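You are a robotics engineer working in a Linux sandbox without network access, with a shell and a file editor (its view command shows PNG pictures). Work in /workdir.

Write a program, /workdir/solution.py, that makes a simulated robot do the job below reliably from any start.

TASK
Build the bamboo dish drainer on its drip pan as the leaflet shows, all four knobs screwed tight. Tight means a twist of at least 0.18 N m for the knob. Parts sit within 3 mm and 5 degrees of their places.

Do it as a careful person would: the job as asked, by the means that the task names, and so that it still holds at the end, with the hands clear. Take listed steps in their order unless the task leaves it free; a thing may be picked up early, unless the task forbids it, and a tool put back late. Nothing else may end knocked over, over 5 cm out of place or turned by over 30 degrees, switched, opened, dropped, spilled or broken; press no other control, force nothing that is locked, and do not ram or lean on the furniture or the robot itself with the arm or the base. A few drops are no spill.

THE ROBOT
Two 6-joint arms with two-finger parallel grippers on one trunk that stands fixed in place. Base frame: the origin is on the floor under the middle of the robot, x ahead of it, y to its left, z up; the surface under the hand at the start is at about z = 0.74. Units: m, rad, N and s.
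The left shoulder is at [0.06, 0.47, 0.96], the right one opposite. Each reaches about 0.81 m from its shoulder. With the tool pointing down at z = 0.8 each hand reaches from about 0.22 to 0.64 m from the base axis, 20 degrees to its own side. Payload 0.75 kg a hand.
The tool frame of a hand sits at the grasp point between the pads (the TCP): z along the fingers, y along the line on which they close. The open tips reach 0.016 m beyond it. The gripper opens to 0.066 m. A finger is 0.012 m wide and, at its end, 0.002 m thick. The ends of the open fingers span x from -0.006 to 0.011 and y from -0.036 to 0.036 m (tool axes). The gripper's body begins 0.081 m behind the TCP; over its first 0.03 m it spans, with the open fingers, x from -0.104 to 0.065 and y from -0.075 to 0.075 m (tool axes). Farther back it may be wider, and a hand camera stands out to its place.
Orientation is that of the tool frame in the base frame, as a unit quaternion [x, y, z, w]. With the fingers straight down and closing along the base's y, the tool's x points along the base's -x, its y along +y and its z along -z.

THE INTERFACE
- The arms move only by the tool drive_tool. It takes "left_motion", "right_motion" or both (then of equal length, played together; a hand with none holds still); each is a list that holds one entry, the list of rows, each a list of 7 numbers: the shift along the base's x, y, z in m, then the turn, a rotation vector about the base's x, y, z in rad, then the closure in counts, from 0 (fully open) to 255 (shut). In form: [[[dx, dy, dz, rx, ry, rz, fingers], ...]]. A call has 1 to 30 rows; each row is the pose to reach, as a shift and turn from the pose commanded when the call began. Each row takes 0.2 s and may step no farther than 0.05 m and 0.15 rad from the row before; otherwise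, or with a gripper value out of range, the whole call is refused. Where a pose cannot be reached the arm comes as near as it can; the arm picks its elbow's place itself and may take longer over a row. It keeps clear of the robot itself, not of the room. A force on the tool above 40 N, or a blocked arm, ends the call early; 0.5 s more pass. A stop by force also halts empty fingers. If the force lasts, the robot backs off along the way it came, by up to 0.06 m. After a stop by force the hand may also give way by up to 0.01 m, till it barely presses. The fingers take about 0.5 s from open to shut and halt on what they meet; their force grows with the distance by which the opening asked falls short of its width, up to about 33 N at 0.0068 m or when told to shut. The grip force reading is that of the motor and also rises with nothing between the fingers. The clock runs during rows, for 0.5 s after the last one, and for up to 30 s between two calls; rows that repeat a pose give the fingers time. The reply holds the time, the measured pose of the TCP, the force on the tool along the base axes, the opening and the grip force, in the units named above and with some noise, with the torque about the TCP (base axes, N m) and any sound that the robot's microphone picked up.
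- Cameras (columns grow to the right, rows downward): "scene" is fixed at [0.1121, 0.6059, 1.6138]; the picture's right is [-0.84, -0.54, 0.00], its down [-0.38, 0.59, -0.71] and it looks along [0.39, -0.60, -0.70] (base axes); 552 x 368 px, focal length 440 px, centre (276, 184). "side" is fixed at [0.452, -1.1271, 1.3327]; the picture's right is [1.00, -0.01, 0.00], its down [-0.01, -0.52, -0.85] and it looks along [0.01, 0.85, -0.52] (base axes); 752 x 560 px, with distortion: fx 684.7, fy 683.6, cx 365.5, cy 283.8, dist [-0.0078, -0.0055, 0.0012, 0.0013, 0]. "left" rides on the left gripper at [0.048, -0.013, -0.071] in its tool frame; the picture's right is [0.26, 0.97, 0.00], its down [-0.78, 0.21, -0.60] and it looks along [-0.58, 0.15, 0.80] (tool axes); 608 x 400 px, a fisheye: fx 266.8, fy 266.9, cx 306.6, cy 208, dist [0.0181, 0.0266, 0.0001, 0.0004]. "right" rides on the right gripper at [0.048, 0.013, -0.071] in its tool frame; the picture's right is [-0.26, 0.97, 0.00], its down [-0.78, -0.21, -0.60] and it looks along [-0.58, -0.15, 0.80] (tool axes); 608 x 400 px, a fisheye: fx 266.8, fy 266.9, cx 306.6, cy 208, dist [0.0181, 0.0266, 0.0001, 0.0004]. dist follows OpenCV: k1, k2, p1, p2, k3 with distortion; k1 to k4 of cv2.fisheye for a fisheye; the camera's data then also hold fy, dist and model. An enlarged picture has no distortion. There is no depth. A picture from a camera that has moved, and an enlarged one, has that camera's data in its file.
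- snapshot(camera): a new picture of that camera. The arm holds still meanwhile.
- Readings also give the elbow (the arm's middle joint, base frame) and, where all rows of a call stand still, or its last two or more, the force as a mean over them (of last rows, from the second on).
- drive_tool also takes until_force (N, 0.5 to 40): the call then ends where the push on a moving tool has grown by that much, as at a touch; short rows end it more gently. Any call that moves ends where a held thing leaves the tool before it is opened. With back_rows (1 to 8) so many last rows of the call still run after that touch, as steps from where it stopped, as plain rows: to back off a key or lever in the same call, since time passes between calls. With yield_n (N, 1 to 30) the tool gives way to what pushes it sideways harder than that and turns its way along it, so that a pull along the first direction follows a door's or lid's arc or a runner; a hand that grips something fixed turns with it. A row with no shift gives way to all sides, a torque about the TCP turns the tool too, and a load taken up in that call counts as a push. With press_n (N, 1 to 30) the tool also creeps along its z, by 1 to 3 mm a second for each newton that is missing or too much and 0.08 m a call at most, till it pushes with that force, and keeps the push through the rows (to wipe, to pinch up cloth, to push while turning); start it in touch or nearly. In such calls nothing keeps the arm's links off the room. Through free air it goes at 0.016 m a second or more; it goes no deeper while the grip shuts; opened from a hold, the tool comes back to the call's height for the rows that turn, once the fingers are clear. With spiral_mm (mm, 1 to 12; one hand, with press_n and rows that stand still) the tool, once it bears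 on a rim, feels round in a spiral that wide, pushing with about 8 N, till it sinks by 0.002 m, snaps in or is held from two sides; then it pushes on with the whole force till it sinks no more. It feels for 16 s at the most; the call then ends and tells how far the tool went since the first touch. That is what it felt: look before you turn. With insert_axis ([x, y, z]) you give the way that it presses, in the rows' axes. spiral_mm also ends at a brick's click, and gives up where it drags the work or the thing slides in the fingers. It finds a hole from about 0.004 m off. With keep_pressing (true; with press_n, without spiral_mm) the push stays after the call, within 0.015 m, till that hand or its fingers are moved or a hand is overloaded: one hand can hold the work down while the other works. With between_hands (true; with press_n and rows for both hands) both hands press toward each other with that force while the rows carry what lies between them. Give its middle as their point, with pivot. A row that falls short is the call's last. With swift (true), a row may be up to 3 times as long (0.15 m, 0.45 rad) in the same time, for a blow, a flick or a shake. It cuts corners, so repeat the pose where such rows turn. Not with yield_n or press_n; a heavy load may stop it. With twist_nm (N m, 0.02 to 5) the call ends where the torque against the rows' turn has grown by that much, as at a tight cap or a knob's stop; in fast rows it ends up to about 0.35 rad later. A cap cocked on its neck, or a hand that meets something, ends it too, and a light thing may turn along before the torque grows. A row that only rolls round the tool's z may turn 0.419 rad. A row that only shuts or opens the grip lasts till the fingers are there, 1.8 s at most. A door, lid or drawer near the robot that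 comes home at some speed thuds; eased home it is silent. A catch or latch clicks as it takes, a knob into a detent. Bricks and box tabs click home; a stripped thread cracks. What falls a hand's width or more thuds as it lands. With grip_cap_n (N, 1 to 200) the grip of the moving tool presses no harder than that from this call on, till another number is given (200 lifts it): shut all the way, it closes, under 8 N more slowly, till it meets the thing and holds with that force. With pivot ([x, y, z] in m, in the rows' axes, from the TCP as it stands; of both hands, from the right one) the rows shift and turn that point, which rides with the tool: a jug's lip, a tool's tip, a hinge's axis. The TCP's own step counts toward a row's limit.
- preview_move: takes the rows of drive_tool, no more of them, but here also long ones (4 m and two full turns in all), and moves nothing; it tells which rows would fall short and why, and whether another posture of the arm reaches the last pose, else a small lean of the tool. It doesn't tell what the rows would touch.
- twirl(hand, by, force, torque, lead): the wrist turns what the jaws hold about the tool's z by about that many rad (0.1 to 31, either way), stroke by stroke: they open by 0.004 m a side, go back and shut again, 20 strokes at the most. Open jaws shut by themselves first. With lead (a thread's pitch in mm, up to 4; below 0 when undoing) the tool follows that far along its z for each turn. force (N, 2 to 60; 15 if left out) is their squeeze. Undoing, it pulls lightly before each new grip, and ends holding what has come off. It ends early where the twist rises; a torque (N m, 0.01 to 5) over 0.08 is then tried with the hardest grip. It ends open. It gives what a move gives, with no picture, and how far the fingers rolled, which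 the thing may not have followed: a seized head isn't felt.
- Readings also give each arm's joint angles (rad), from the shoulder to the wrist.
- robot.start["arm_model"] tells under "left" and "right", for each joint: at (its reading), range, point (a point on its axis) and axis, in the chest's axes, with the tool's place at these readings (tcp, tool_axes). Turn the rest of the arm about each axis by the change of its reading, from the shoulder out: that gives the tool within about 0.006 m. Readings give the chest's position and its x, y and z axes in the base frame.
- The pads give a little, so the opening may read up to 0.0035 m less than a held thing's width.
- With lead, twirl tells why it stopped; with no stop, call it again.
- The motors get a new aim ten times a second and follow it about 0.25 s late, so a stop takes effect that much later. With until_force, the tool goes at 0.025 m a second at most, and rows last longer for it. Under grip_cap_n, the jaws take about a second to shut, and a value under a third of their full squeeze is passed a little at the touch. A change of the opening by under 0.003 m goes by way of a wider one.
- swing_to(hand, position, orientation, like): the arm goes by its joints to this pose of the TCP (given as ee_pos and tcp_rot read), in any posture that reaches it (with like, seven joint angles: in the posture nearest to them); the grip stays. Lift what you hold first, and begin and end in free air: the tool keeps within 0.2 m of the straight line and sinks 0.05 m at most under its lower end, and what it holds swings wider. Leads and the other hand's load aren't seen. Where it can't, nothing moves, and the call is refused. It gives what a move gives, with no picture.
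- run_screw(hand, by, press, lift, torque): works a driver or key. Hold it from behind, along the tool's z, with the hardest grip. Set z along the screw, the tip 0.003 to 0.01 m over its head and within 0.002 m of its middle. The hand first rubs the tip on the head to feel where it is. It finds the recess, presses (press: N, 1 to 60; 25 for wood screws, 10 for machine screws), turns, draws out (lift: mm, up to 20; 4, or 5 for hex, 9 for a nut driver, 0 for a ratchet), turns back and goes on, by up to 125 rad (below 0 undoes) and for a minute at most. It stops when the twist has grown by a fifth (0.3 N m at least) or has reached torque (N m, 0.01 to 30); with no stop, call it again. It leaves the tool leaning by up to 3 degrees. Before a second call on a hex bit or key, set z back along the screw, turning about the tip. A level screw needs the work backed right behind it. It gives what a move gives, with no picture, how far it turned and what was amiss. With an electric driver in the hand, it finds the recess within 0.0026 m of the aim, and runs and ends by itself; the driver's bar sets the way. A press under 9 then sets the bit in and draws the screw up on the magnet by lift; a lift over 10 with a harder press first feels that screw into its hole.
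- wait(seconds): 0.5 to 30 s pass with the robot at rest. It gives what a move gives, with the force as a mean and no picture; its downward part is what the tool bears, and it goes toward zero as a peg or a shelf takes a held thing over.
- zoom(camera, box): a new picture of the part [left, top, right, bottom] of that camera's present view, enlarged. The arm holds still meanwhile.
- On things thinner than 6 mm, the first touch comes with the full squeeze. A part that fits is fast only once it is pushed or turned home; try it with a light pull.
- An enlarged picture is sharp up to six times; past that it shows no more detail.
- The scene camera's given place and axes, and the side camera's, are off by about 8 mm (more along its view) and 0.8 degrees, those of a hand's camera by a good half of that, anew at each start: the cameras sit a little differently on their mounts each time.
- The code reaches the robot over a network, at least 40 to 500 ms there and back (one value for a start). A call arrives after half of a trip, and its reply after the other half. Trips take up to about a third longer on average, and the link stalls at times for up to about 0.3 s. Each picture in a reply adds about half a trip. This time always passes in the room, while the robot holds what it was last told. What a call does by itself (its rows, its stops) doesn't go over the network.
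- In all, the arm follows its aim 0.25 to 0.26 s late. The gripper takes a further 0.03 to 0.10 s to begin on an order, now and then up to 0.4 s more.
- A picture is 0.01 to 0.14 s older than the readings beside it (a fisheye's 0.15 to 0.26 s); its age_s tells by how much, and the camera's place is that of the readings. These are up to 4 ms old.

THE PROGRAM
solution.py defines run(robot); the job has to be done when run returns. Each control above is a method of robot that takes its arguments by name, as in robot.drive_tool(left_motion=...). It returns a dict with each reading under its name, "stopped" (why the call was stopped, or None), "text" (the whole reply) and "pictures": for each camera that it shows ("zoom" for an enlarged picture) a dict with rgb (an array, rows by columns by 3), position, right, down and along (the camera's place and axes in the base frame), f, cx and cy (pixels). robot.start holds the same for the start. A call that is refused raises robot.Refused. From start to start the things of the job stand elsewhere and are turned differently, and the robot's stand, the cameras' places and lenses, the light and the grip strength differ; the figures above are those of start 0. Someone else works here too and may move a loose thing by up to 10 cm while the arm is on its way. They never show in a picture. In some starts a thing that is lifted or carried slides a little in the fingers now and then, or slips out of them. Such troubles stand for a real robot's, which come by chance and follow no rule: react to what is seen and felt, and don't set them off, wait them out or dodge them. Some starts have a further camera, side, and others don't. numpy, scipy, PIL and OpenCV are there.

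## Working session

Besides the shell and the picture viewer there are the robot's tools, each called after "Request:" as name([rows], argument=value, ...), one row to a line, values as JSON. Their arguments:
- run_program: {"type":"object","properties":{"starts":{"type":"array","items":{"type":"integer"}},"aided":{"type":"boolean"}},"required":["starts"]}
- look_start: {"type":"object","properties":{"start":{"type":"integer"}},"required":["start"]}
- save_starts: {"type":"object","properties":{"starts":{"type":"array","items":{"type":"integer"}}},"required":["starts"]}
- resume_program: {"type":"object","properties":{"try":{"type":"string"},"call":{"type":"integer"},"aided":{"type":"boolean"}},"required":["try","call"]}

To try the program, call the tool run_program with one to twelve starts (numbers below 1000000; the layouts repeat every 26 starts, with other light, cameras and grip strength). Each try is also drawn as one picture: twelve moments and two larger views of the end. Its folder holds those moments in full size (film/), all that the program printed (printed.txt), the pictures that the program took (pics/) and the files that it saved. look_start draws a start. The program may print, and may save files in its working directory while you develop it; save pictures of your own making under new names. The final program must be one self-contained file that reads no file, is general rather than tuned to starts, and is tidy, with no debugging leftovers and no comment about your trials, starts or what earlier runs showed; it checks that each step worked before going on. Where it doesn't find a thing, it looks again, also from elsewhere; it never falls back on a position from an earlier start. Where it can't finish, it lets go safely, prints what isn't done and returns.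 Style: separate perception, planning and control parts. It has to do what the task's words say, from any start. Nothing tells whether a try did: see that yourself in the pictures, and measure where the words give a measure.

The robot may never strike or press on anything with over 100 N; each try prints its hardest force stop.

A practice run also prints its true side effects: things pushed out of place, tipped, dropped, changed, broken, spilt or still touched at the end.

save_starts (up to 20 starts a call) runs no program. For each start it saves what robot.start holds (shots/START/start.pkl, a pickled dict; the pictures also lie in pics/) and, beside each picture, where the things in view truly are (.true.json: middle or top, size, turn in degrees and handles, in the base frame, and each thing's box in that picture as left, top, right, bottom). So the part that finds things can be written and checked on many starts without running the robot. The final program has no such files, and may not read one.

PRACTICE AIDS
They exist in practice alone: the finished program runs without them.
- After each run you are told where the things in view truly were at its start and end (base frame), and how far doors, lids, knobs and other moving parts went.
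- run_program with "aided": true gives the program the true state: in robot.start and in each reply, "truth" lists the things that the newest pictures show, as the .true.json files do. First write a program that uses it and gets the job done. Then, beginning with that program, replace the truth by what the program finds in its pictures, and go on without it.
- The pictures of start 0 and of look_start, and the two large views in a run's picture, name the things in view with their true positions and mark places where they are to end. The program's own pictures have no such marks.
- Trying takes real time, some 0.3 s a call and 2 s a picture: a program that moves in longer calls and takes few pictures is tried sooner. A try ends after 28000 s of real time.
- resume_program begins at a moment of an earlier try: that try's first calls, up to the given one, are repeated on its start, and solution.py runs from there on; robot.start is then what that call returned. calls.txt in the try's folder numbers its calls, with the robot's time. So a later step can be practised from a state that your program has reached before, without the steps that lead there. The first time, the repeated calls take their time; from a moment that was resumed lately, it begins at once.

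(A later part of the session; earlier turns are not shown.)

```bash
cd /workdir && sed -n 360,700p src/d_perception.py
```

```text
    def sway(self, angle):
        """Allows that the frames have leant in their sockets, and the rest of the rack with them."""
        together = np.zeros(len(self.covariance))
        for part in self.parts:
            if part.seat:
                twist = np.r_[0, 0, 0, Y] if part.kind is FRAME else np.r_[min(part.local[2, 3], 0.1) * X, 0, 0, 0]
                together[part.slots] = adjoint(inverse(part.local)) @ twist * angle
                self.loosen(part, np.r_[[0.02] * 3, 0.15, 0.3, 0.15] * angle, self.pan.pose() @ shift(part.local[:3, 3]))
        self.covariance += np.outer(together, together)

    def lose(self, part):
        part.last_place = part.middle()
        part.parent = part.local = part.seat = None

    def doubt(self, part, points, other=None):
        """The greatest standard deviation of a part's points, relative to another thing or the table."""
        size = len(self.covariance)
        twists = part.twists(size) - (0 if other is None else other.twists(size))
        moves = [adjoint(shift(-point))[:3] @ twists for point in transform(part.pose(), points)]
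        return max(np.sqrt(np.linalg.eigvalsh(move @ self.covariance @ move.T)[-1]) for move in moves)

    def relative_twists(self, outline, play_slots, size):
        """How each part of an outline moves against the camera with each unknown."""
        view = outline.view
        camera = view.linkage.twists(size, view.joints)
        camera[:, play_slots] = adjoint(view.linkage.pose(view.joints))
        camera[:, view.linkage.slots[12:]] = adjoint(view.pose())
        return [part.twists(size) - camera for part, _ in outline.groups]

    def correct(self, step, views, play_slots):
        for linkage in self.linkages:
            linkage.errors = linkage.errors + step[linkage.slots]
        for part in self.located():
            part.local = part.local @ small_pose(step[part.slots])
        for view, slots in zip(views, play_slots):
            view.play = view.play + step[slots]

    def fit(self, views, parts, reaches=(40, 8), offset=None):
        """Fits the estimate to the edges in the views and returns each part's evidence.

        Each round looks for edges as far off as the estimate is in doubt, within its reach in
        pixels. The offset is how far the estimate already lies from the prior's mean.
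        """
        known = len(self.covariance)
        size = known + 6 * len(views)
        play_slots = np.arange(known, size).reshape(-1, 6)
        prior = np.diag(np.r_[np.zeros(known), np.tile(View.PLAY ** 2, len(views))])
        prior[:known, :known] = self.covariance
        total = np.r_[np.zeros(known) if offset is None else offset, np.zeros(size - known)]
        for view in views:
            view.play = np.zeros(6)
        for limit in reaches:
            scenery = self.solids()
            batches = []
            for view, slots in zip(views, play_slots):
                outline = Outline(view, parts, scenery)
                if not outline.groups:
                    continue
                twists = self.relative_twists(outline, slots, size)
                reach = np.zeros(len(outline.rows))
                for (_, group), twist in zip(outline.groups, twists):
                    levers = outline.levers[group]
                    reach[group] = 3 * np.sqrt(abs((levers @ (twist @ prior @ twist.T) * levers).sum(1)))
                reach = np.minimum(reach + 4 * outline.noise() + 1, limit)
                outline.search(reach)
                batches.append((outline, twists, reach))
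            for narrowing in (1.0, 0.6, 0.35, 0.2, 0.1, 0.05) if limit > 8 else (0.5, 0.25, 0.1):
                information, pull = np.zeros((size, size)), np.zeros(size)
                for outline, twists, reach in batches:
                    noise = outline.noise()
                    offsets, weights = outline.residuals(np.maximum(narrowing * reach, 2 * noise))
                    blocks = []
                    for (_, group), twist in zip(outline.groups, twists):
                        levers = outline.levers[group]
                        weighted = levers.T * weights[group] / noise[group] ** 2 / (1 + len(group) / 40)
                        blocks.append(weighted @ levers @ twist)
                        pull += twist.T @ (weighted @ offsets[group])
                    information += np.vstack(twists).T @ np.vstack(blocks)
                system = np.eye(size) + prior @ information
                step = np.linalg.solve(system, prior @ pull - total)
                total += step
                self.correct(step, views, play_slots)
                for outline, _, _ in batches:
                    outline.locate()
        posterior = np.linalg.solve(system, prior)[:known, :known]
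        self.covariance = (posterior + posterior.T) / 2
        outlines = [outline for outline, _, _ in batches]
        for outline in outlines:
            outline.residuals(2 * outline.noise())
        TRACE("fit", outlines)
        return {part: weigh_evidence(part, outlines) for part in parts}

    def observe(self, views, parts=None, **options):
        """Like fit, but a part that the views don't bear out has no say in the estimate."""
        parts = self.located() if parts is None else parts
        saved = self.save()
        evidence = self.fit(views, parts, **options)
        sound = [part for part in parts if evidence[part].share >= 0.4 or not evidence[part].points]
        if len(sound) < len(parts):
            self.restore(saved)
            evidence.update(self.fit(views, sound, **options))
        return evidence


# ======================================================================================
# Perception: finding parts
# ======================================================================================

class Chart:
    """What the views show just above the table, as seen from above: a share for each material."""

    CELL = 0.002
    LOW, HIGH = np.array([0.0, -1.1]), np.array([1.1, 0.9])
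    SHAPE = tuple(((HIGH - LOW) / CELL).round().astype(int).tolist())

    def __init__(self, views, masked=(), height=0.008):
        xs, ys = (np.float32(low + self.CELL * np.arange(count)) for low, count in zip(self.LOW, self.SHAPE))
        sums = np.zeros((len(xs) * len(ys), len(MATERIALS)), np.float32)
        for view in views:
            camera = view.pose()
            lens = np.array([[view.focal, 0, view.centre[0]], [0, view.focal, view.centre[1]], Z])
            corner = np.r_[self.LOW, TABLE + height] - camera[:3, 3]
            warp = lens @ camera[:3, :3].T @ np.stack([Y * self.CELL, X * self.CELL, corner], 1)
            colours, free = (cv2.warpPerspective(image, warp, self.SHAPE[::-1], flags=cv2.WARP_INVERSE_MAP | 1)
                             for image in (view.colours, self.unmasked(view, camera, [*masked, *view.robot_solids()])))
            dx, dy = xs[:, None] - camera[0, 3], ys - camera[1, 3]
            steep = corner[2] ** 2 / (dx ** 2 + dy ** 2 + corner[2] ** 2)
            ahead = dx * camera[0, 2] + dy * camera[1, 2] + corner[2] * camera[2, 2] > 0
            cells = np.flatnonzero((free > 0) & ahead & (steep > 0.25))
            fits = likeness(colours.reshape(-1, 3)[cells]) ** 3 + 1e-30
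            fits[:, MATERIALS.index("hole")] = 0
            fits *= (steep.ravel()[cells] ** 2 / fits.sum(1))[:, None]
            fits[:, ROBOT] = 0
            sums[cells] += fits
        self.seen = sums.sum(1) > 0.04
        self.shares = sums / np.maximum(sums.sum(1), 0.04)[:, None]

    @classmethod
    def cells(cls, points):
        """The rows and the columns under these points."""
        return tuple(np.clip(((points[..., k] - cls.LOW[k]) / cls.CELL + 0.5).astype(int), 0, cls.SHAPE[k] - 1)
                     for k in (0, 1))

    @classmethod
    def cells_under(cls, corners):
        """The rows and the columns under the convex hull of these points."""
        rows, columns = cls.cells(corners)
        mask = np.zeros((np.ptp(rows) + 1, np.ptp(columns) + 1), np.uint8)
        cv2.fillConvexPoly(mask, cv2.convexHull(np.int32(np.c_[columns - columns.min(), rows - rows.min()])), 1)
        return tuple(np.nonzero(mask) + np.array([[rows.min()], [columns.min()]]))

    @staticmethod
    def unmasked(view, camera, masked):
        free = np.ones(view.size[::-1], np.uint8)
        for solid, frame in masked:
            points = np.linspace(solid.edges[:, 0], solid.edges[:, 1], 12 if solid.material == "robot" else 2)
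            pixels, depth = view.project(transform(frame, points), camera)
            if (depth > 0.01).sum() > 2:
                cv2.fillConvexPoly(free, cv2.convexHull(pixels[depth > 0.01].round().astype(np.int32)), 0)
        return cv2.erode(free, np.ones((3, 3)))

    def layer(self, materials, unseen):
        shares = self.shares[:, [MATERIALS.index(material) for material in materials]].sum(1)
        return np.where(self.seen, shares, np.float32(unseen)).reshape(self.SHAPE)

    @classmethod
    def stencil(cls, kind, rest):
        """Cells, from a lying part's middle, that it covers and that lie just around it."""
        mask = np.zeros((200, 200), np.uint8)
        for solid in kind.solids:
            cells = transform(rest, solid.corners)[:, 1::-1] / cls.CELL + 100
            cv2.fillConvexPoly(mask, cv2.convexHull(cells.round().astype(np.int32)), 1)
        inner = cv2.erode(mask, np.ones((3, 3))) > cv2.erode(mask, np.ones((15, 15)))
        ring = cv2.dilate(mask, np.ones((11, 11))) > cv2.dilate(mask, np.ones((7, 7)))
        cells = [np.argwhere(area) - 100 for area in (inner, ring)]
        return [np.random.default_rng(0).permutation(area)[:80] for area in cells]

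    def candidates(self, kind, rest, materials, count, least):
        """The likeliest (score, pose) pairs of a part that lies in this rest."""
        layer = self.layer(materials, 0.3)
        inner, ring = self.stencil(kind, rest)
        margin = int(length(ring).max()) + 3
        core = min(int((kind.high - kind.low)[:2].min() / self.CELL / 2), 25)
        seeds = np.argwhere(cv2.blur(layer, (core, core))[margin:-margin:2, margin:-margin:2] > 0.5) * 2 + margin
        if not len(seeds):
            return []
        yaws = np.linspace(0, 2 * np.pi, 2 * margin, endpoint=False)
        flat, stride = layer.ravel(), np.array([self.SHAPE[1], 1])
        turns = turn(Z, yaws)[:, :2, :2].transpose(0, 2, 1)
        inner, ring = ((cells @ turns).round().astype(int) @ stride for cells in (inner, ring))
        starts = seeds @ stride
        rough = sum(flat[starts[:, None] + inner[:, k]] - flat[starts[:, None] + ring[:, k]] for k in range(10))
        seed, yaw = np.unravel_index(np.argsort(-rough, axis=None)[:8000], rough.shape)
        scores = (flat[starts[seed, None] + inner[yaw]].mean(1) - flat[starts[seed, None] + ring[yaw]].mean(1))
        places = self.LOW + seeds[seed] * self.CELL
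        extent = abs(transform(rest, kind.corners)[:, :2]).max(0) + 0.008
        found = []
        while len(found) < count and scores.max() > least:
            best = scores.argmax()
            frame = flat_pose(*places[best], yaws[yaw[best]])
            found.append((scores[best], frame))
            scores[(abs((places - places[best]) @ frame[:2, :2]) < extent).all(1)] = 0
        return found


def rail_kind(frame, views):
    """Which of the two rails has its peg holes where the views are darker."""
    lightness = np.zeros(2)
    for view in views:
        for index, holes in enumerate((LONG_PEG_HOLES, SHORT_PEG_HOLES)):
            pixels, _ = view.project(transform(frame, [np.array([x, 0, RAIL_TOP]) * MM for x in holes]), view.pose())
            colours = sample(view.colours, pixels[None])[0]
            shown = view.contains(pixels) & (likeness(colours).argmax(1) != ROBOT)
            lightness[index] += (colours[shown, 0] - 65).sum()
    return RAILS[lightness.argmin()]


def try_pose(scene, part, frame, views):
    """How well the views bear out a part near this pose, and the pose that fits them best."""
    saved = scene.save()
    scene.put(part, None, frame, lying(0.004, 0.04))
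    evidence = scene.fit(views, scene.group(part), (10, 4))
    frame = part.pose()
    plausible = evidence[part].confirms and (part.kind not in RAILS or rail_kind(frame, views) is part.kind)
    scene.restore(saved)
    return np.mean([item.share for item in evidence.values() if item.points >= 12]) if plausible else 0.0, frame


def best_views(views, point, count):
    """The views that show a point from most nearly above."""
    rated = []
    for view in views:
        camera = view.pose()
        pixel, depth = view.project(point, camera)
        ray = (point - camera[:3, 3])[None]
        if depth > 0 and view.contains(pixel) and cast(view.robot_solids(), camera[:3, 3], ray)[0][0] > 1:
            rated.append((unit(ray)[0, 2], view))
    return [view for _, view in sorted(rated, key=lambda item: item[0])[:count]]


def find_parts(scene, views, parts, least=0.55):
    """Looks in the views for those of the parts whose place is unknown, and returns the ones found."""
    missing = [part for part in parts if part.local is None]
    if not missing:
        return []
    chart = Chart(views, scene.solids())
    leads = []
    for kind in dict.fromkeys(part.kind for part in missing):
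        count = sum(part.kind is kind for part in missing) + 2
        materials = {"block": ("block", "bamboo"), "rail": ("rail", "knob", "block"), "knob": ("rail", "knob")}.get(
            kind.material, (kind.material,))
        rest = kind.rests[0]
        leads += [(score, kind, rest, frame) for score, frame in chart.candidates(kind, rest, materials, count, least)]
    found = []
    for _, kind, rest, frame in sorted(leads, key=lambda lead: (lead[1] is KNOB, -lead[0])):
        part = next((part for part in missing if part.kind is kind and part.local is None), None)
        middle = transform(frame @ rest, kind.middle)
        if part is None or cast(scene.solids(), middle + Z, -Z[None])[0][0] < 1:
            continue
        witnesses = best_views(views, middle, 2)
        spins = (0, np.pi) if kind in (FRAME, BLOCK) else (0,)
        trials = [try_pose(scene, part, frame @ turn(Z, spin) @ rest, witnesses) for spin in spins]
        score, frame = max(trials, key=lambda trial: trial[0])
        TRACE("lead", kind.name, _, middle, [trial[0] for trial in trials])
        if score > 0.6:
            scene.put(part, None, frame, lying(0.02, 0.1))
            found.append(part)
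    return found and found + find_parts(scene, views, missing, least)


def map_alone(scene, views):
    """Learns one arm's errors from its own views, one by one; returns the kinds and places it saw."""
    for view in views:
        for part, evidence in scene.observe([view], reaches=(24, 10, 5)).items():
            if evidence.refutes and part.parent is None:
                scene.lose(part)
        if find_parts(scene, [view], scene.parts):
            scene.observe([view], reaches=(10, 5))
    loose = [part for part in scene.located() if part.parent is None]
    seen = [(part.kind, complex(*part.middle()[:2])) for part in loose]
    for part in loose:
        scene.lose(part)
    return seen


def calibrate(scene, views):
    """Learns the arms' errors and finds the parts, from views of both hands; tells whether that worked.

    Each hand first makes a map of its own, since the two disagree by centimetres until their
    errors are known. The maps are laid over each other, then all views are fitted together.
    """
    first, second = (map_alone(scene, [view for view in views if view.linkage is linkage])
                     for linkage in scene.linkages)
    pairs = np.array([(a, b) for kind, a in first for other, b in second if kind is other and abs(a - b) < 0.09])
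    if len(pairs) < 3:
        return False
    gaps = pairs[:, 0] - pairs[:, 1]
    agree = abs(gaps - gaps[:, None]) < 0.012
    pairs = pairs[agree[agree.sum(1).argmax()]]
    means = pairs.mean(0)
    yaw = np.angle(((pairs[:, 0] - means[0]) * np.conj(pairs[:, 1] - means[1])).sum() + 1e-3)
    linkage = scene.linkages[1]
    shoulder = complex(*linkage.base()[:2, 3])
    move = means[0] + (shoulder - means[1]) * np.exp(1j * yaw) - shoulder
    linkage.errors[[0, 6, 7]] += yaw, move.real, move.imag
    find_parts(scene, views, scene.parts)
    scene.start_afresh()
    offset = np.zeros(len(scene.covariance))
    for linkage in scene.linkages:
        offset[linkage.slots] = linkage.errors
    evidence = scene.observe(views, reaches=(14, 8, 4), offset=offset)
    late = find_parts(scene, views, scene.parts)
    if late:
        evidence.update(scene.observe(views, late, reaches=(8, 4)))
    TRACE("calibrated", evidence)
    return len(evidence) > 10 and np.mean([item.share for item in evidence.values()]) > 0.7


def map_surroundings(scene, views):
    """Finds the table's edges, and marks the leaflet behind the pan and the robot's own stand as things to avoid."""
    layer = Chart(views, height=0).layer(("table",), 0)
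    rows, columns = Chart.cells(np.vstack([transform(part.pose(), part.kind.corners) for part in scene.located()]))
    row, _ = Chart.cells(scene.pan.middle())

    def run_of_table(profile, least):
        return np.argmax(np.r_[profile, 0] < least)

    near = rows.min() - run_of_table(layer[rows.min()::-1, columns.min():columns.max()].mean(1), 0.5)
    across = layer[near + 5:row + 30].mean(0)
    right = columns.min() - run_of_table(across[columns.min()::-1], 0.6)
    left = columns.max() + run_of_table(across[columns.max():], 0.75)
    far = transform(scene.pan.pose(), PAN.corners)[:, 0].max() + 0.01
    scene.table = Chart.LOW + np.array([(near, right), (row, left)]) * Chart.CELL
    scene.table[1, 0] = far
    leaflet = Solid(box((0, 300), (-300, 300), (0,)) + box((200, 300), (-300, 300), (330,)), "steel")
    stand = Solid(box((-100, 170), (-620, 620), (0, 100)), "robot")
    scene.fixtures = [(leaflet, shift([far, scene.pan.middle()[1], TABLE])), (stand, shift(TABLE * Z))]
```

```bash
cd /workdir && cat src/e_space.py src/g_control.py src/h_workshop.py
```

```text
# ======================================================================================
# Planning: room to move
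# ======================================================================================

FINGER_CLOUD, HAND_CLOUD = cloud([FINGER], 0.007), cloud(HAND, 0.018)


def hand_cloud(gap):
    finger = FINGER_CLOUD + Y * gap / 2
    return np.vstack([finger, finger * (1, -1, 1), HAND_CLOUD])


class Relief:
    """The height of the table and of what stands on it, with a narrow and with a wide margin."""

    def __init__(self, solids):
        heights = np.full(Chart.SHAPE, TABLE, np.float32)
        for solid, frame in solids:
            rows, columns = Chart.cells_under(transform(frame, solid.corners))
            normals = solid.planes[:, :3] @ frame[:3, :3].T
            roofs = np.c_[normals, solid.planes[:, 3] - normals @ frame[:3, 3]][normals[:, 2] > 0.2]
            places = Chart.LOW + np.c_[rows, columns] * Chart.CELL
            tops = (-(places @ roofs[:, :2].T + roofs[:, 3]) / roofs[:, 2]).min(1)
            heights[rows, columns] = np.maximum(heights[rows, columns], tops)
        self.layers = np.stack([cv2.dilate(heights, np.ones((3, 3))), cv2.dilate(heights, np.ones((11, 11))) + 0.006])

    def clearance(self, points, wide):
        """How high the lowest of the points is above the relief; wide tells which margin holds for each."""
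        return (points[..., 2] - self.layers[(wide, *Chart.cells(points))]).min(-1)


def hand_balls(gap):
    """Centres and radii of balls that cover the hand."""
    fingers = [(2, side * (gap / MM / 2 + y), z, radius) for side in (-1, 1)
               for y, z, radius in ((2, 10, 7), (6, -4, 13), (10, -22, 20), (13, -50, 28))]
    balls = np.array(fingers + [(0, -55, -85, 32), (0, 0, -85, 32), (0, 55, -85, 32), (42, 0, -85, 33), (-95, 0, -116, 40),
                                (-55, 0, -116, 40), (-5, 0, -125, 45), (-5, 0, -175, 45)]) * MM
    return balls[:, :3], balls[:, 3]


class Space:
    """Tells where an arm, with its load, has room: above the relief and away from the other arm."""

    def __init__(self, scene, linkage, ahead=()):
        self.linkage = linkage
        self.loads = {each: np.zeros((0, 3)) for each in scene.linkages}
        carried = [part for part in scene.parts if part.parent in scene.linkages]
        self.loads.update({part.parent: transform(part.local, part.kind.cloud) for part in carried})
        self.points = np.vstack([hand_cloud(linkage.gap), self.loads[linkage]])
        self.relief = Relief(scene.solids(carried) + scene.fixtures)
        other = scene.other(linkage)
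        self.other_balls = self.balls(other, np.array([other.joints, *ahead]))

    def balls(self, linkage, postures):
        frames = linkage.frames(postures)
        (centres, radii), load = hand_balls(linkage.gap), self.loads[linkage][::5]
        forearm = np.linspace(frames[:, 2, :3, 3], frames[:, 3, :3, 3], 7, axis=1)
        return (np.concatenate([transform(frames[:, -1], np.vstack([centres, load])), forearm], 1),
                np.r_[radii, [0.003] * len(load), [0.05] * 7])

    def separation(self, postures):
        (centres, radii), (other_centres, other_radii) = self.balls(self.linkage, postures), self.other_balls
        apart = cdist(centres.reshape(-1, 3), other_centres.reshape(-1, 3)) - np.tile(other_radii, len(other_centres))
        return (apart.min(1).reshape(len(postures), -1) - radii).min(1)

    def clearance(self, postures):
        above = self.relief.clearance(transform(self.linkage.pose(postures), self.points), 1)
        return np.minimum(above, self.separation(postures))

    def headroom(self, tool, least):
        """The least height above a pose at which the hand and its load are free to travel, as far as it is in reach."""
        heights = np.arange(least, 0.16, 0.005)
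        tools = shift(np.outer(heights, Z)) @ tool
        last = np.r_[self.linkage.slack(tools[1:]) < -0.2, True]
        return heights[np.argmax(last | (self.relief.clearance(transform(tools, self.points), 1) > 0.008))]

    def raised(self, joints, height):
        """The posture with the hand so much higher, and drawn in as far as the arm's length demands."""
        tool = self.linkage.pose(joints)
        wrist = transform(tool, -WRIST_TO_TOOL * Z) - self.linkage.shoulder
        spare = np.sqrt(max(max(length(wrist), 0.595) ** 2 - (wrist[2] + height) ** 2, 0.04)) - length(wrist[:2])
        return self.linkage.solve(shift(height * Z + min(spare, 0) * unit(wrist * (1, 1, 0))) @ tool)

    def detours(self, start, goal):
        """Lists of postures by way of which a path may lead, the plainest first."""
        def ends(heights):
            return [np.clip(self.raised(joints, height), np.minimum(JOINT_LOW, joints), np.maximum(JOINT_HIGH, joints))
                    for joints, height in zip((start, goal), heights)]

        yield from map(ends, sorted(itertools.product((0, 0.04, 0.08, 0.14, 0.22), repeat=2), key=sum))
        chance = np.random.default_rng(0)
        for spread in np.linspace(0.2, 0.8, 80):
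            first, last = ends(chance.uniform(0, 0.15, 2))
            middle = (first + last) / 2 + chance.normal(0, spread, 6) * (0.5, 0.5, 0.5, 1, 1, 1) - (0, spread / 2, 0, 0, 0, 0)
            yield [first, np.clip(middle, JOINT_LOW, JOINT_HIGH), last]

    def path(self, goal):
        """A clear path of postures from where the arm is to the goal, or None."""
        start = self.linkage.joints
        best = -0.012, None
        for detour in self.detours(start, goal) if self.separation(goal[None])[0] > -0.005 else ():
            path = np.vstack([start] + [
                np.linspace(a, b, int((abs(a - b) / (0.03, 0.03, 0.04, 0.08, 0.08, 0.1)).max() + 1.99))[1:]
                for a, b in itertools.pairwise([start, *detour, goal])] + [goal])
            places, room = self.linkage.pose(path)[:, :3, 3], self.clearance(path)
            wanted = np.minimum(*(room[end] + length(places - places[end]) / 4 for end in (0, -1)))
            spare = (room - np.minimum(wanted - 0.003, 0.02)).min()
            if spare > best[0]:
                best = spare, path[1:]
            if spare > 0:
                break
        return best[1]


# ======================================================================================
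# Planning: where to look from
# ======================================================================================

LENS_FOCAL, LENS_CENTRE, LENS_SIZE = 270.0, np.array([305.0, 204.0]), np.array([608, 400])


def lens_pixels(cameras, points):
    """Roughly where points show in a hand camera's fisheye picture."""
    local = transform(inverse(cameras), points)
    angles = np.arctan2(length(local[..., :2]), local[..., 2])
    return LENS_CENTRE + LENS_FOCAL * angles[..., None] * unit(local[..., :2])


def outlooks(linkage, count=20000):
    """A stock of postures in which the hand is over the table."""
    postures = np.random.default_rng(0).uniform((-0.6, -0.7, 0.55, -1.5, 0.35, -2.8), (1.35, 1.1, 2.4, 1.5, 2.0, 2.8), (count, 6))
    postures[:, 0] *= -linkage.side
    tools = linkage.pose(postures)
    return postures[(abs(tools[:, 2, 3] - TABLE - 0.24) < 0.16) & (tools[:, 0, 3] > 0.24) & (tools[:, 2, 2] < -0.1)]


def visible(linkage, postures, points, solids):
    """The camera's places in these postures, and which of the points it sees from each."""
    tools = linkage.pose(postures)
    cameras = tools @ linkage.mount()
    eyes, lens = cameras[:, :3, 3], linkage.mount()[:3, 3]
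    shown = length((lens_pixels(cameras, points) - LENS_CENTRE) / (240, 175)) < 1
    fingers = [(solid, inverse(linkage.pose()) @ frame) for solid, frame in linkage.solids(None, linkage.gap, True)]
    shown[shown] = cast(fingers, lens, transform(inverse(tools), points)[shown] - lens)[0] > 1
    for point, column in zip(points, shown.T):
        column[column.copy()] = cast(solids, point, eyes[column] - point)[0] > 1
    return eyes, shown


def viewpoints(space, postures, points, solids, earlier=()):
    """Clear postures, best first, for locating the points, given the camera places of earlier looks."""
    def information(eyes):
        rays = points - np.reshape(eyes, (-1, 1, 3))
        across = np.eye(3) - unit(rays)[..., None] * unit(rays)[..., None, :]
        return across / np.maximum(length(rays), 0.17)[..., None, None] ** 2

    linkage = space.linkage
    postures = np.vstack([linkage.joints, postures])
    eyes, shown = visible(linkage, postures, points, solids)
    shown &= unit(eyes[:, None] - points)[..., 2] > 0.35
    total = information(eyes) * shown[..., None, None] + information(earlier).sum(0) + 1.5 * np.eye(3)
    doubt = np.sqrt(np.diagonal(np.linalg.inv(total), axis1=2, axis2=3) @ (1, 1, 0.5)).mean(1)
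    cost = np.log(doubt) + 0.04 * abs(postures - linkage.joints).max(1)
    for index in np.argsort(cost)[:300]:
        if shown[index].any() and space.clearance(postures[index, None])[0] > 0.035:
            yield postures[index]
# ======================================================================================
# Control
# ======================================================================================

class Setback(Exception):
    """A step went wrong in a way that a new look and a new attempt may mend."""


class Arm:
    """Moves one arm to true poses, allowing for its sag and for the friction in its joints.

    A joint stays put until its aim is LAG beyond where it would come to rest without friction.
    """

    COMPLIANCE = np.array([10, 2.45, 2.4, 13, 8, 45]) * 1e-3
    LAG = np.array([2.5, 11, 6, 3, 3, 2]) * 1e-3
    MASSES = ((1, UPPER_ARM / 2, 0.8), (2, FOREARM * Z / 2, 0.73), (6, np.array([-0.015, 0, -0.11]), 0.8))

    def __init__(self, rig, linkage):
        self.rig, self.linkage, self.name = rig, linkage, linkage.name
        self.slack = np.zeros(6)
        self.closure = 0
        self.force, self.twist = np.zeros(3), 0.0

    def take_readings(self, reply):
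        tool = pose(Rotation.from_quat(reply[self.name + "_tcp_rot"]).as_matrix(), reply[self.name + "_ee_pos"])
        joints = self.linkage.read_joints(tool)
        self.slack = np.clip(self.slack + self.linkage.joints - joints, -self.LAG, self.LAG)
        self.linkage.joints, self.linkage.gap = joints, reply[self.name + "_finger_gap"]
        self.force, self.twist = np.array(reply[self.name + "_force"]), -tool[:3, 2] @ reply[self.name + "_torque"]

    def sag(self, joints):
        frames = self.linkage.frames(joints)
        torques = np.zeros(6)
        for link, centre, mass in self.MASSES:
            moments = np.cross(transform(frames[link], centre) - frames[:6, :3, 3], -9.81 * mass * Z)
            torques += (moments * Linkage.axes(frames)).sum(1) * (np.arange(6) <= link)
        return self.COMPLIANCE * torques

    def aim(self):
        """The joint angles that the motors are aiming at, as far as the readings tell."""
        return self.linkage.joints - self.sag(self.linkage.joints) + self.slack

    def drive(self, aims, pace=1.0, **options):
        """Sends the motors' aim through these joint angles, in rows as long as the pace allows."""
        def span(a, b):
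            step = difference(a, b)
            return max(length(step[:3]) / 0.045, length(step[3:]) / 0.14)

        aim, before = self.aim(), self.linkage.joints
        corners = [self.linkage.read_pose(joints) for joints in (aim, *aims)]
        marks = np.cumsum([0] + [span(a, b) + 1e-6 for a, b in itertools.pairwise(corners)])
        places = np.interp(np.linspace(0, marks[-1], int(marks[-1] / pace) + 2), marks, np.arange(len(marks)))
        tools = [displaced(corners[int(k)], k % 1 * difference(corners[int(k) + 1], corners[int(k)]))
                 for k in places[:-1]] + [corners[-1]]
        for first in range(0, len(tools) - 1, 30):
            reply = self.send([difference(tool, tools[first]) for tool in tools[first + 1:first + 31]], **options)
            if reply["stopped"]:
                self.slack = np.zeros(6)
                raise Setback(f"the {self.name} arm was stopped: {reply['stopped']}")
        moved = self.linkage.joints - before
        way = np.sign(aims[-1] - (aim, *aims)[-2])
        return way, moved, aims[-1] + self.sag(self.linkage.joints) - self.linkage.joints

    def steer(self, aims, pace=1.0):
        way, moved, slack = self.drive(aims, pace)
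        sliding = (len(aims) > 1) | (moved * way > 0.004)
        self.slack = np.where(sliding, way * self.LAG, np.clip(slack, -self.LAG, self.LAG))

    def send(self, steps, closures=None, **options):
        rows = [[*map(float, step), closure] for step, closure in zip(steps, closures or itertools.repeat(self.closure))]
        return self.rig.call("drive_tool", **{self.name + "_motion": [rows]}, **options)

    def follow(self, path, pace=1.0):
        """Moves the joints along a path of postures."""
        aims, slack = [], self.slack
        for before, joints in itertools.pairwise([self.linkage.joints, *path]):
            slack = np.clip(slack + 6 * (joints - before), -self.LAG, self.LAG)
            aims.append(joints - self.sag(joints) + slack)
        self.drive(aims, pace)
        self.slack = slack
        TRACE("follow", self, path[-1])

    def glide(self, goal, pace=0.5):
        """Moves the tool in a straight line."""
        start = self.linkage.pose()
        step = difference(goal, start)
        count = int(length(step[:3]) / 0.015 + length(step[3:]) / 0.1) + 1
        self.follow([self.linkage.solve(displaced(start, step * (k + 1) / count)) for k in range(count)], pace)

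    def nudge(self, wanted, point, pace=0.25):
        """Moves a point that rides on the tool by a small way. The aim is only shifted, since it turns in coarse steps."""
        linkage = self.linkage
        jacobian = linkage.jacobian(linkage.joints)
        to_joints = np.linalg.inv(jacobian)[:, :3]
        to_point = adjoint(shift(linkage.pose()[:3, 3] - point))[:3] @ jacobian
        step = np.zeros(3)
        for _ in range(40):
            slack = self.slack + to_joints @ step
            step += 0.6 * (wanted - to_point @ (slack - np.clip(slack, -self.LAG, self.LAG)))
        self.steer([linkage.read_joints(shift(step) @ linkage.read_pose(self.aim()))], pace)

    def settle(self, goal, tolerance=0.001):
        for _ in range(5):
            error = difference(goal, self.linkage.pose())
            TRACE("settle", self, error)
            if length(error[3:]) > 0.03:
                self.glide(goal)
            elif length(error[:3] * (1, 1, 0.7)) > tolerance:
                self.nudge(error[:3], goal[:3, 3])
            else:
                return

    def set_gap(self, gap):
        """The fingers take this gap during the next move."""
        self.closure = int(np.clip(255 * (1 - gap / 0.0655), 0, 255))

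    def easing(self):
        """The shift of the aim that takes the slack out of the joints, so that a jolt won't move the tool."""
        step = -self.linkage.jacobian(self.linkage.joints)[:3] @ self.slack
        self.slack = np.zeros(6)
        return step

    def grip(self, gap, **options):
        step, before = np.r_[self.easing(), 0, 0, 0], self.closure
        self.set_gap(gap)
        self.send([step, step], [before, self.closure], **options)

    def stroke(self, step, gap, angle, stride=0.4, **options):
        """Shifts the aim, sets the fingers and rolls the tool; tells whether the roll was cut short."""
        axis, before = self.linkage.read_pose(self.aim())[:3, 2], self.closure
        rolls = np.linspace(0, angle, int(abs(angle) / stride) + 2)
        self.set_gap(gap)
        reply = self.send([np.r_[step, roll * axis] for roll in (0, *rolls)], [before] + [self.closure] * len(rolls), **options)
        self.slack = np.zeros(6)
        return bool(reply["stopped"])


class Rig:
    """The robot: its two arms and their cameras."""

    def __init__(self, robot):
        self.robot = robot
        start = robot.start
        self.arms = [Arm(self, Linkage(name, np.add(start["chest position"], start["arm_model"][name]["point"][1])))
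                     for name in ("right", "left")]
        for arm in self.arms:
            arm.take_readings(start)
            arm.slack = np.zeros(6)

    def other(self, arm):
        return self.arms[arm is self.arms[0]]

    def call(self, control, **arguments):
        try:
            reply = getattr(self.robot, control)(**arguments)
        except self.robot.Refused as refusal:
            raise Setback(f"the robot refused a move: {refusal}") from refusal
        if control != "zoom":
            for arm in self.arms:
                arm.take_readings(reply)
        TRACE("call", control, arguments, reply)
        return reply

    def picture(self, arm, window):
        reply = self.call("zoom", camera=arm.name, box=[int(edge) for edge in window])
        view = View(reply["pictures"]["zoom"], arm.linkage, self.other(arm).linkage)
        return view


# ======================================================================================
# Control: moving about and looking
# ======================================================================================

def bounds(part):
    return transform(part.pose(), part.kind.bounds)


class Workshop:
    """Joins the robot to the scene: moves that keep clear of things, and looks that update the scene."""

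    PARKED = np.array([-0.2, -0.35, 1.95, 0.0, 1.4, 0.0])
    SURVEY = np.array([
        (0.06, 0.12, 1.76, 0.18, 0.67, 2.6), (0.42, 0.22, 1.97, 1.1, 0.35, 1.45), (0.75, 0.0, 1.9, 0.62, 0.81, 1.4),
        (-0.64, 0.13, 1.83, 0.72, 1.03, 1.0), (0.45, 0.32, 1.51, 0.59, 1.12, 0.7), (0.34, 0.32, 1.29, 0.2, 1.58, 0.0),
        (-0.53, 0.05, 1.98, 0.35, 1.43, -1.2), (0.58, -0.24, 2.45, -0.48, 0.43, -2.2)])
    WIDE = (110, 10, 500, 390)

    def __init__(self, robot):
        self.rig = Rig(robot)
        self.arms = self.rig.arms
        self.scene = Scene([arm.linkage for arm in self.arms])
        self.outlooks = {arm: outlooks(arm.linkage) for arm in self.arms}
        self.table_rgb = {}

    @staticmethod
    def mirrored(arm, posture):
        return posture * np.where((1, 0, 0, 1, 0, 1), -arm.linkage.side, 1)

    def arm_of(self, linkage):
        return self.arms[self.scene.linkages.index(linkage)]

    def held(self, arm):
        return next((part for part in self.scene.parts if part.parent is arm.linkage), None)

    def travel(self, arm, posture, insist=True):
        path = Space(self.scene, arm.linkage).path(posture)
        if path is None and insist:
            self.park(self.rig.other(arm), False)
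            path = Space(self.scene, arm.linkage).path(posture)
        if path is None:
            raise Setback(f"the {arm.name} arm has no clear path")
        arm.follow(path)

    def park(self, arm, insist=True):
        posture = np.r_[self.mirrored(arm, self.PARKED)[:5], arm.linkage.joints[5]]
        if abs(posture - arm.linkage.joints).max() > 0.1:
            self.travel(arm, posture, insist)

    def approach(self, arm, tool, height):
        """Brings the tool to a height above a pose, with the other arm out of the way down to it."""
        space = Space(self.scene, arm.linkage)
        headroom = space.headroom(tool, height)
        postures = arm.linkage.solve(shift(np.outer((headroom, 0), Z)) @ tool)
        if space.separation(postures).min() < 0.025:
            self.park(self.rig.other(arm))
        self.travel(arm, postures[0])

    def withdraw(self, arm, least=0.03):
        """Lifts the hand straight up until it is free to travel."""
        tool = arm.linkage.pose()
        height = Space(self.scene, arm.linkage).headroom(tool, least)
        if height:
            arm.glide(shift(height * Z) @ tool)

    def survey(self):
        views = []
        for arm in self.arms:
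            self.park(self.rig.other(arm))
            own = []
            for posture in self.mirrored(arm, self.SURVEY):
                self.travel(arm, np.minimum(posture, (0.15, 9, 9, 9, 9, 9)) if arm.linkage.side > 0 else posture)
                own.append(self.rig.picture(arm, self.WIDE))
            self.table_rgb[arm] = table_colour(own)
            for view in own:
                view.balance(self.table_rgb[arm])
            views += own
        return views

    def picture(self, arm, points=None):
        """A wide view, or one enlarged to what the camera sees of the points."""
        window = self.WIDE
        if points is not None:
            pixels = np.clip(lens_pixels(arm.linkage.pose() @ arm.linkage.mount(), points), (50, 0), (558, 400))
            low, high = pixels.min(0) - 14, pixels.max(0) + 14
            middle, half = (low + high) / 2, np.maximum((high - low) / 2, 50)
            window = np.clip([middle - half, middle + half], 0, LENS_SIZE).ravel()
        view = self.rig.picture(arm, window)
        view.balance(self.table_rgb[arm])
        return view

    def look(self, arms, points):
        evidence = self.scene.observe([self.picture(arm, points) for arm in arms])
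        TRACE("look", evidence)
        return evidence

    def go_and_see(self, arm, points, parts, earlier=(), ahead=()):
        """Brings the camera to where it best sees the points, which lie on the parts, and returns its place."""
        other = self.rig.other(arm).linkage
        solids = other.solids(other.joints, other.gap) + self.scene.solids(parts)
        space = Space(self.scene, arm.linkage, ahead)
        for posture in itertools.islice(viewpoints(space, self.outlooks[arm], points, solids, earlier), 8):
            if np.array_equal(posture, arm.linkage.joints):
                break
            path = space.path(posture)
            if path is not None:
                arm.follow(path)
                break
        return (arm.linkage.pose() @ arm.linkage.mount())[:3, 3]

    def seek(self):
        """Looks for the parts whose places are unknown: first where they were last, then all over the table."""
        scene = self.scene
        places = [part.last_place[:2] for part in scene.parts if part.local is None and part.last_place is not None]
        rounds = [(scene.table[0, 0] + x, y) for x in (0.1, 0.3) for y in np.linspace(*scene.table[:, 1] + (0.15, -0.15), 4)]
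        for place in places + rounds:
            if all(part.located for part in scene.parts):
                return
            area = np.r_[place, TABLE] + box((-0.14, 0.14), (-0.14, 0.14), (0,))
            arm = min(self.arms, key=lambda each: length(each.linkage.shoulder[:2] - place) + bool(self.held(each)))
            self.park(self.rig.other(arm))
            eyes, views = [], []
            for _ in range(2):
                eyes.append(self.go_and_see(arm, area, scene.parts, eyes))
                views.append(self.picture(arm))
            TRACE("views", views)
            self.review(views)
        if not all(part.located for part in scene.parts):
            raise Setback("some parts are nowhere to be seen")

    def review(self, views):
        """Finds afresh those loose parts that the views don't show in their places."""
        scene = self.scene
        loose = [part for part in scene.located() if part.parent is None]
        for part in loose:
            scene.loosen(part, lying(0.001, 0.005))
        evidence = scene.observe(views, reaches=(12, 6))
        TRACE("look", evidence)
        for part in loose:
            if evidence[part].refutes and best_views(views, part.middle(), 1):
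                scene.lose(part)
        found = find_parts(scene, views, scene.parts)
        if found:
            evidence = scene.observe(views, reaches=(8, 4))
            TRACE("look", evidence)
```

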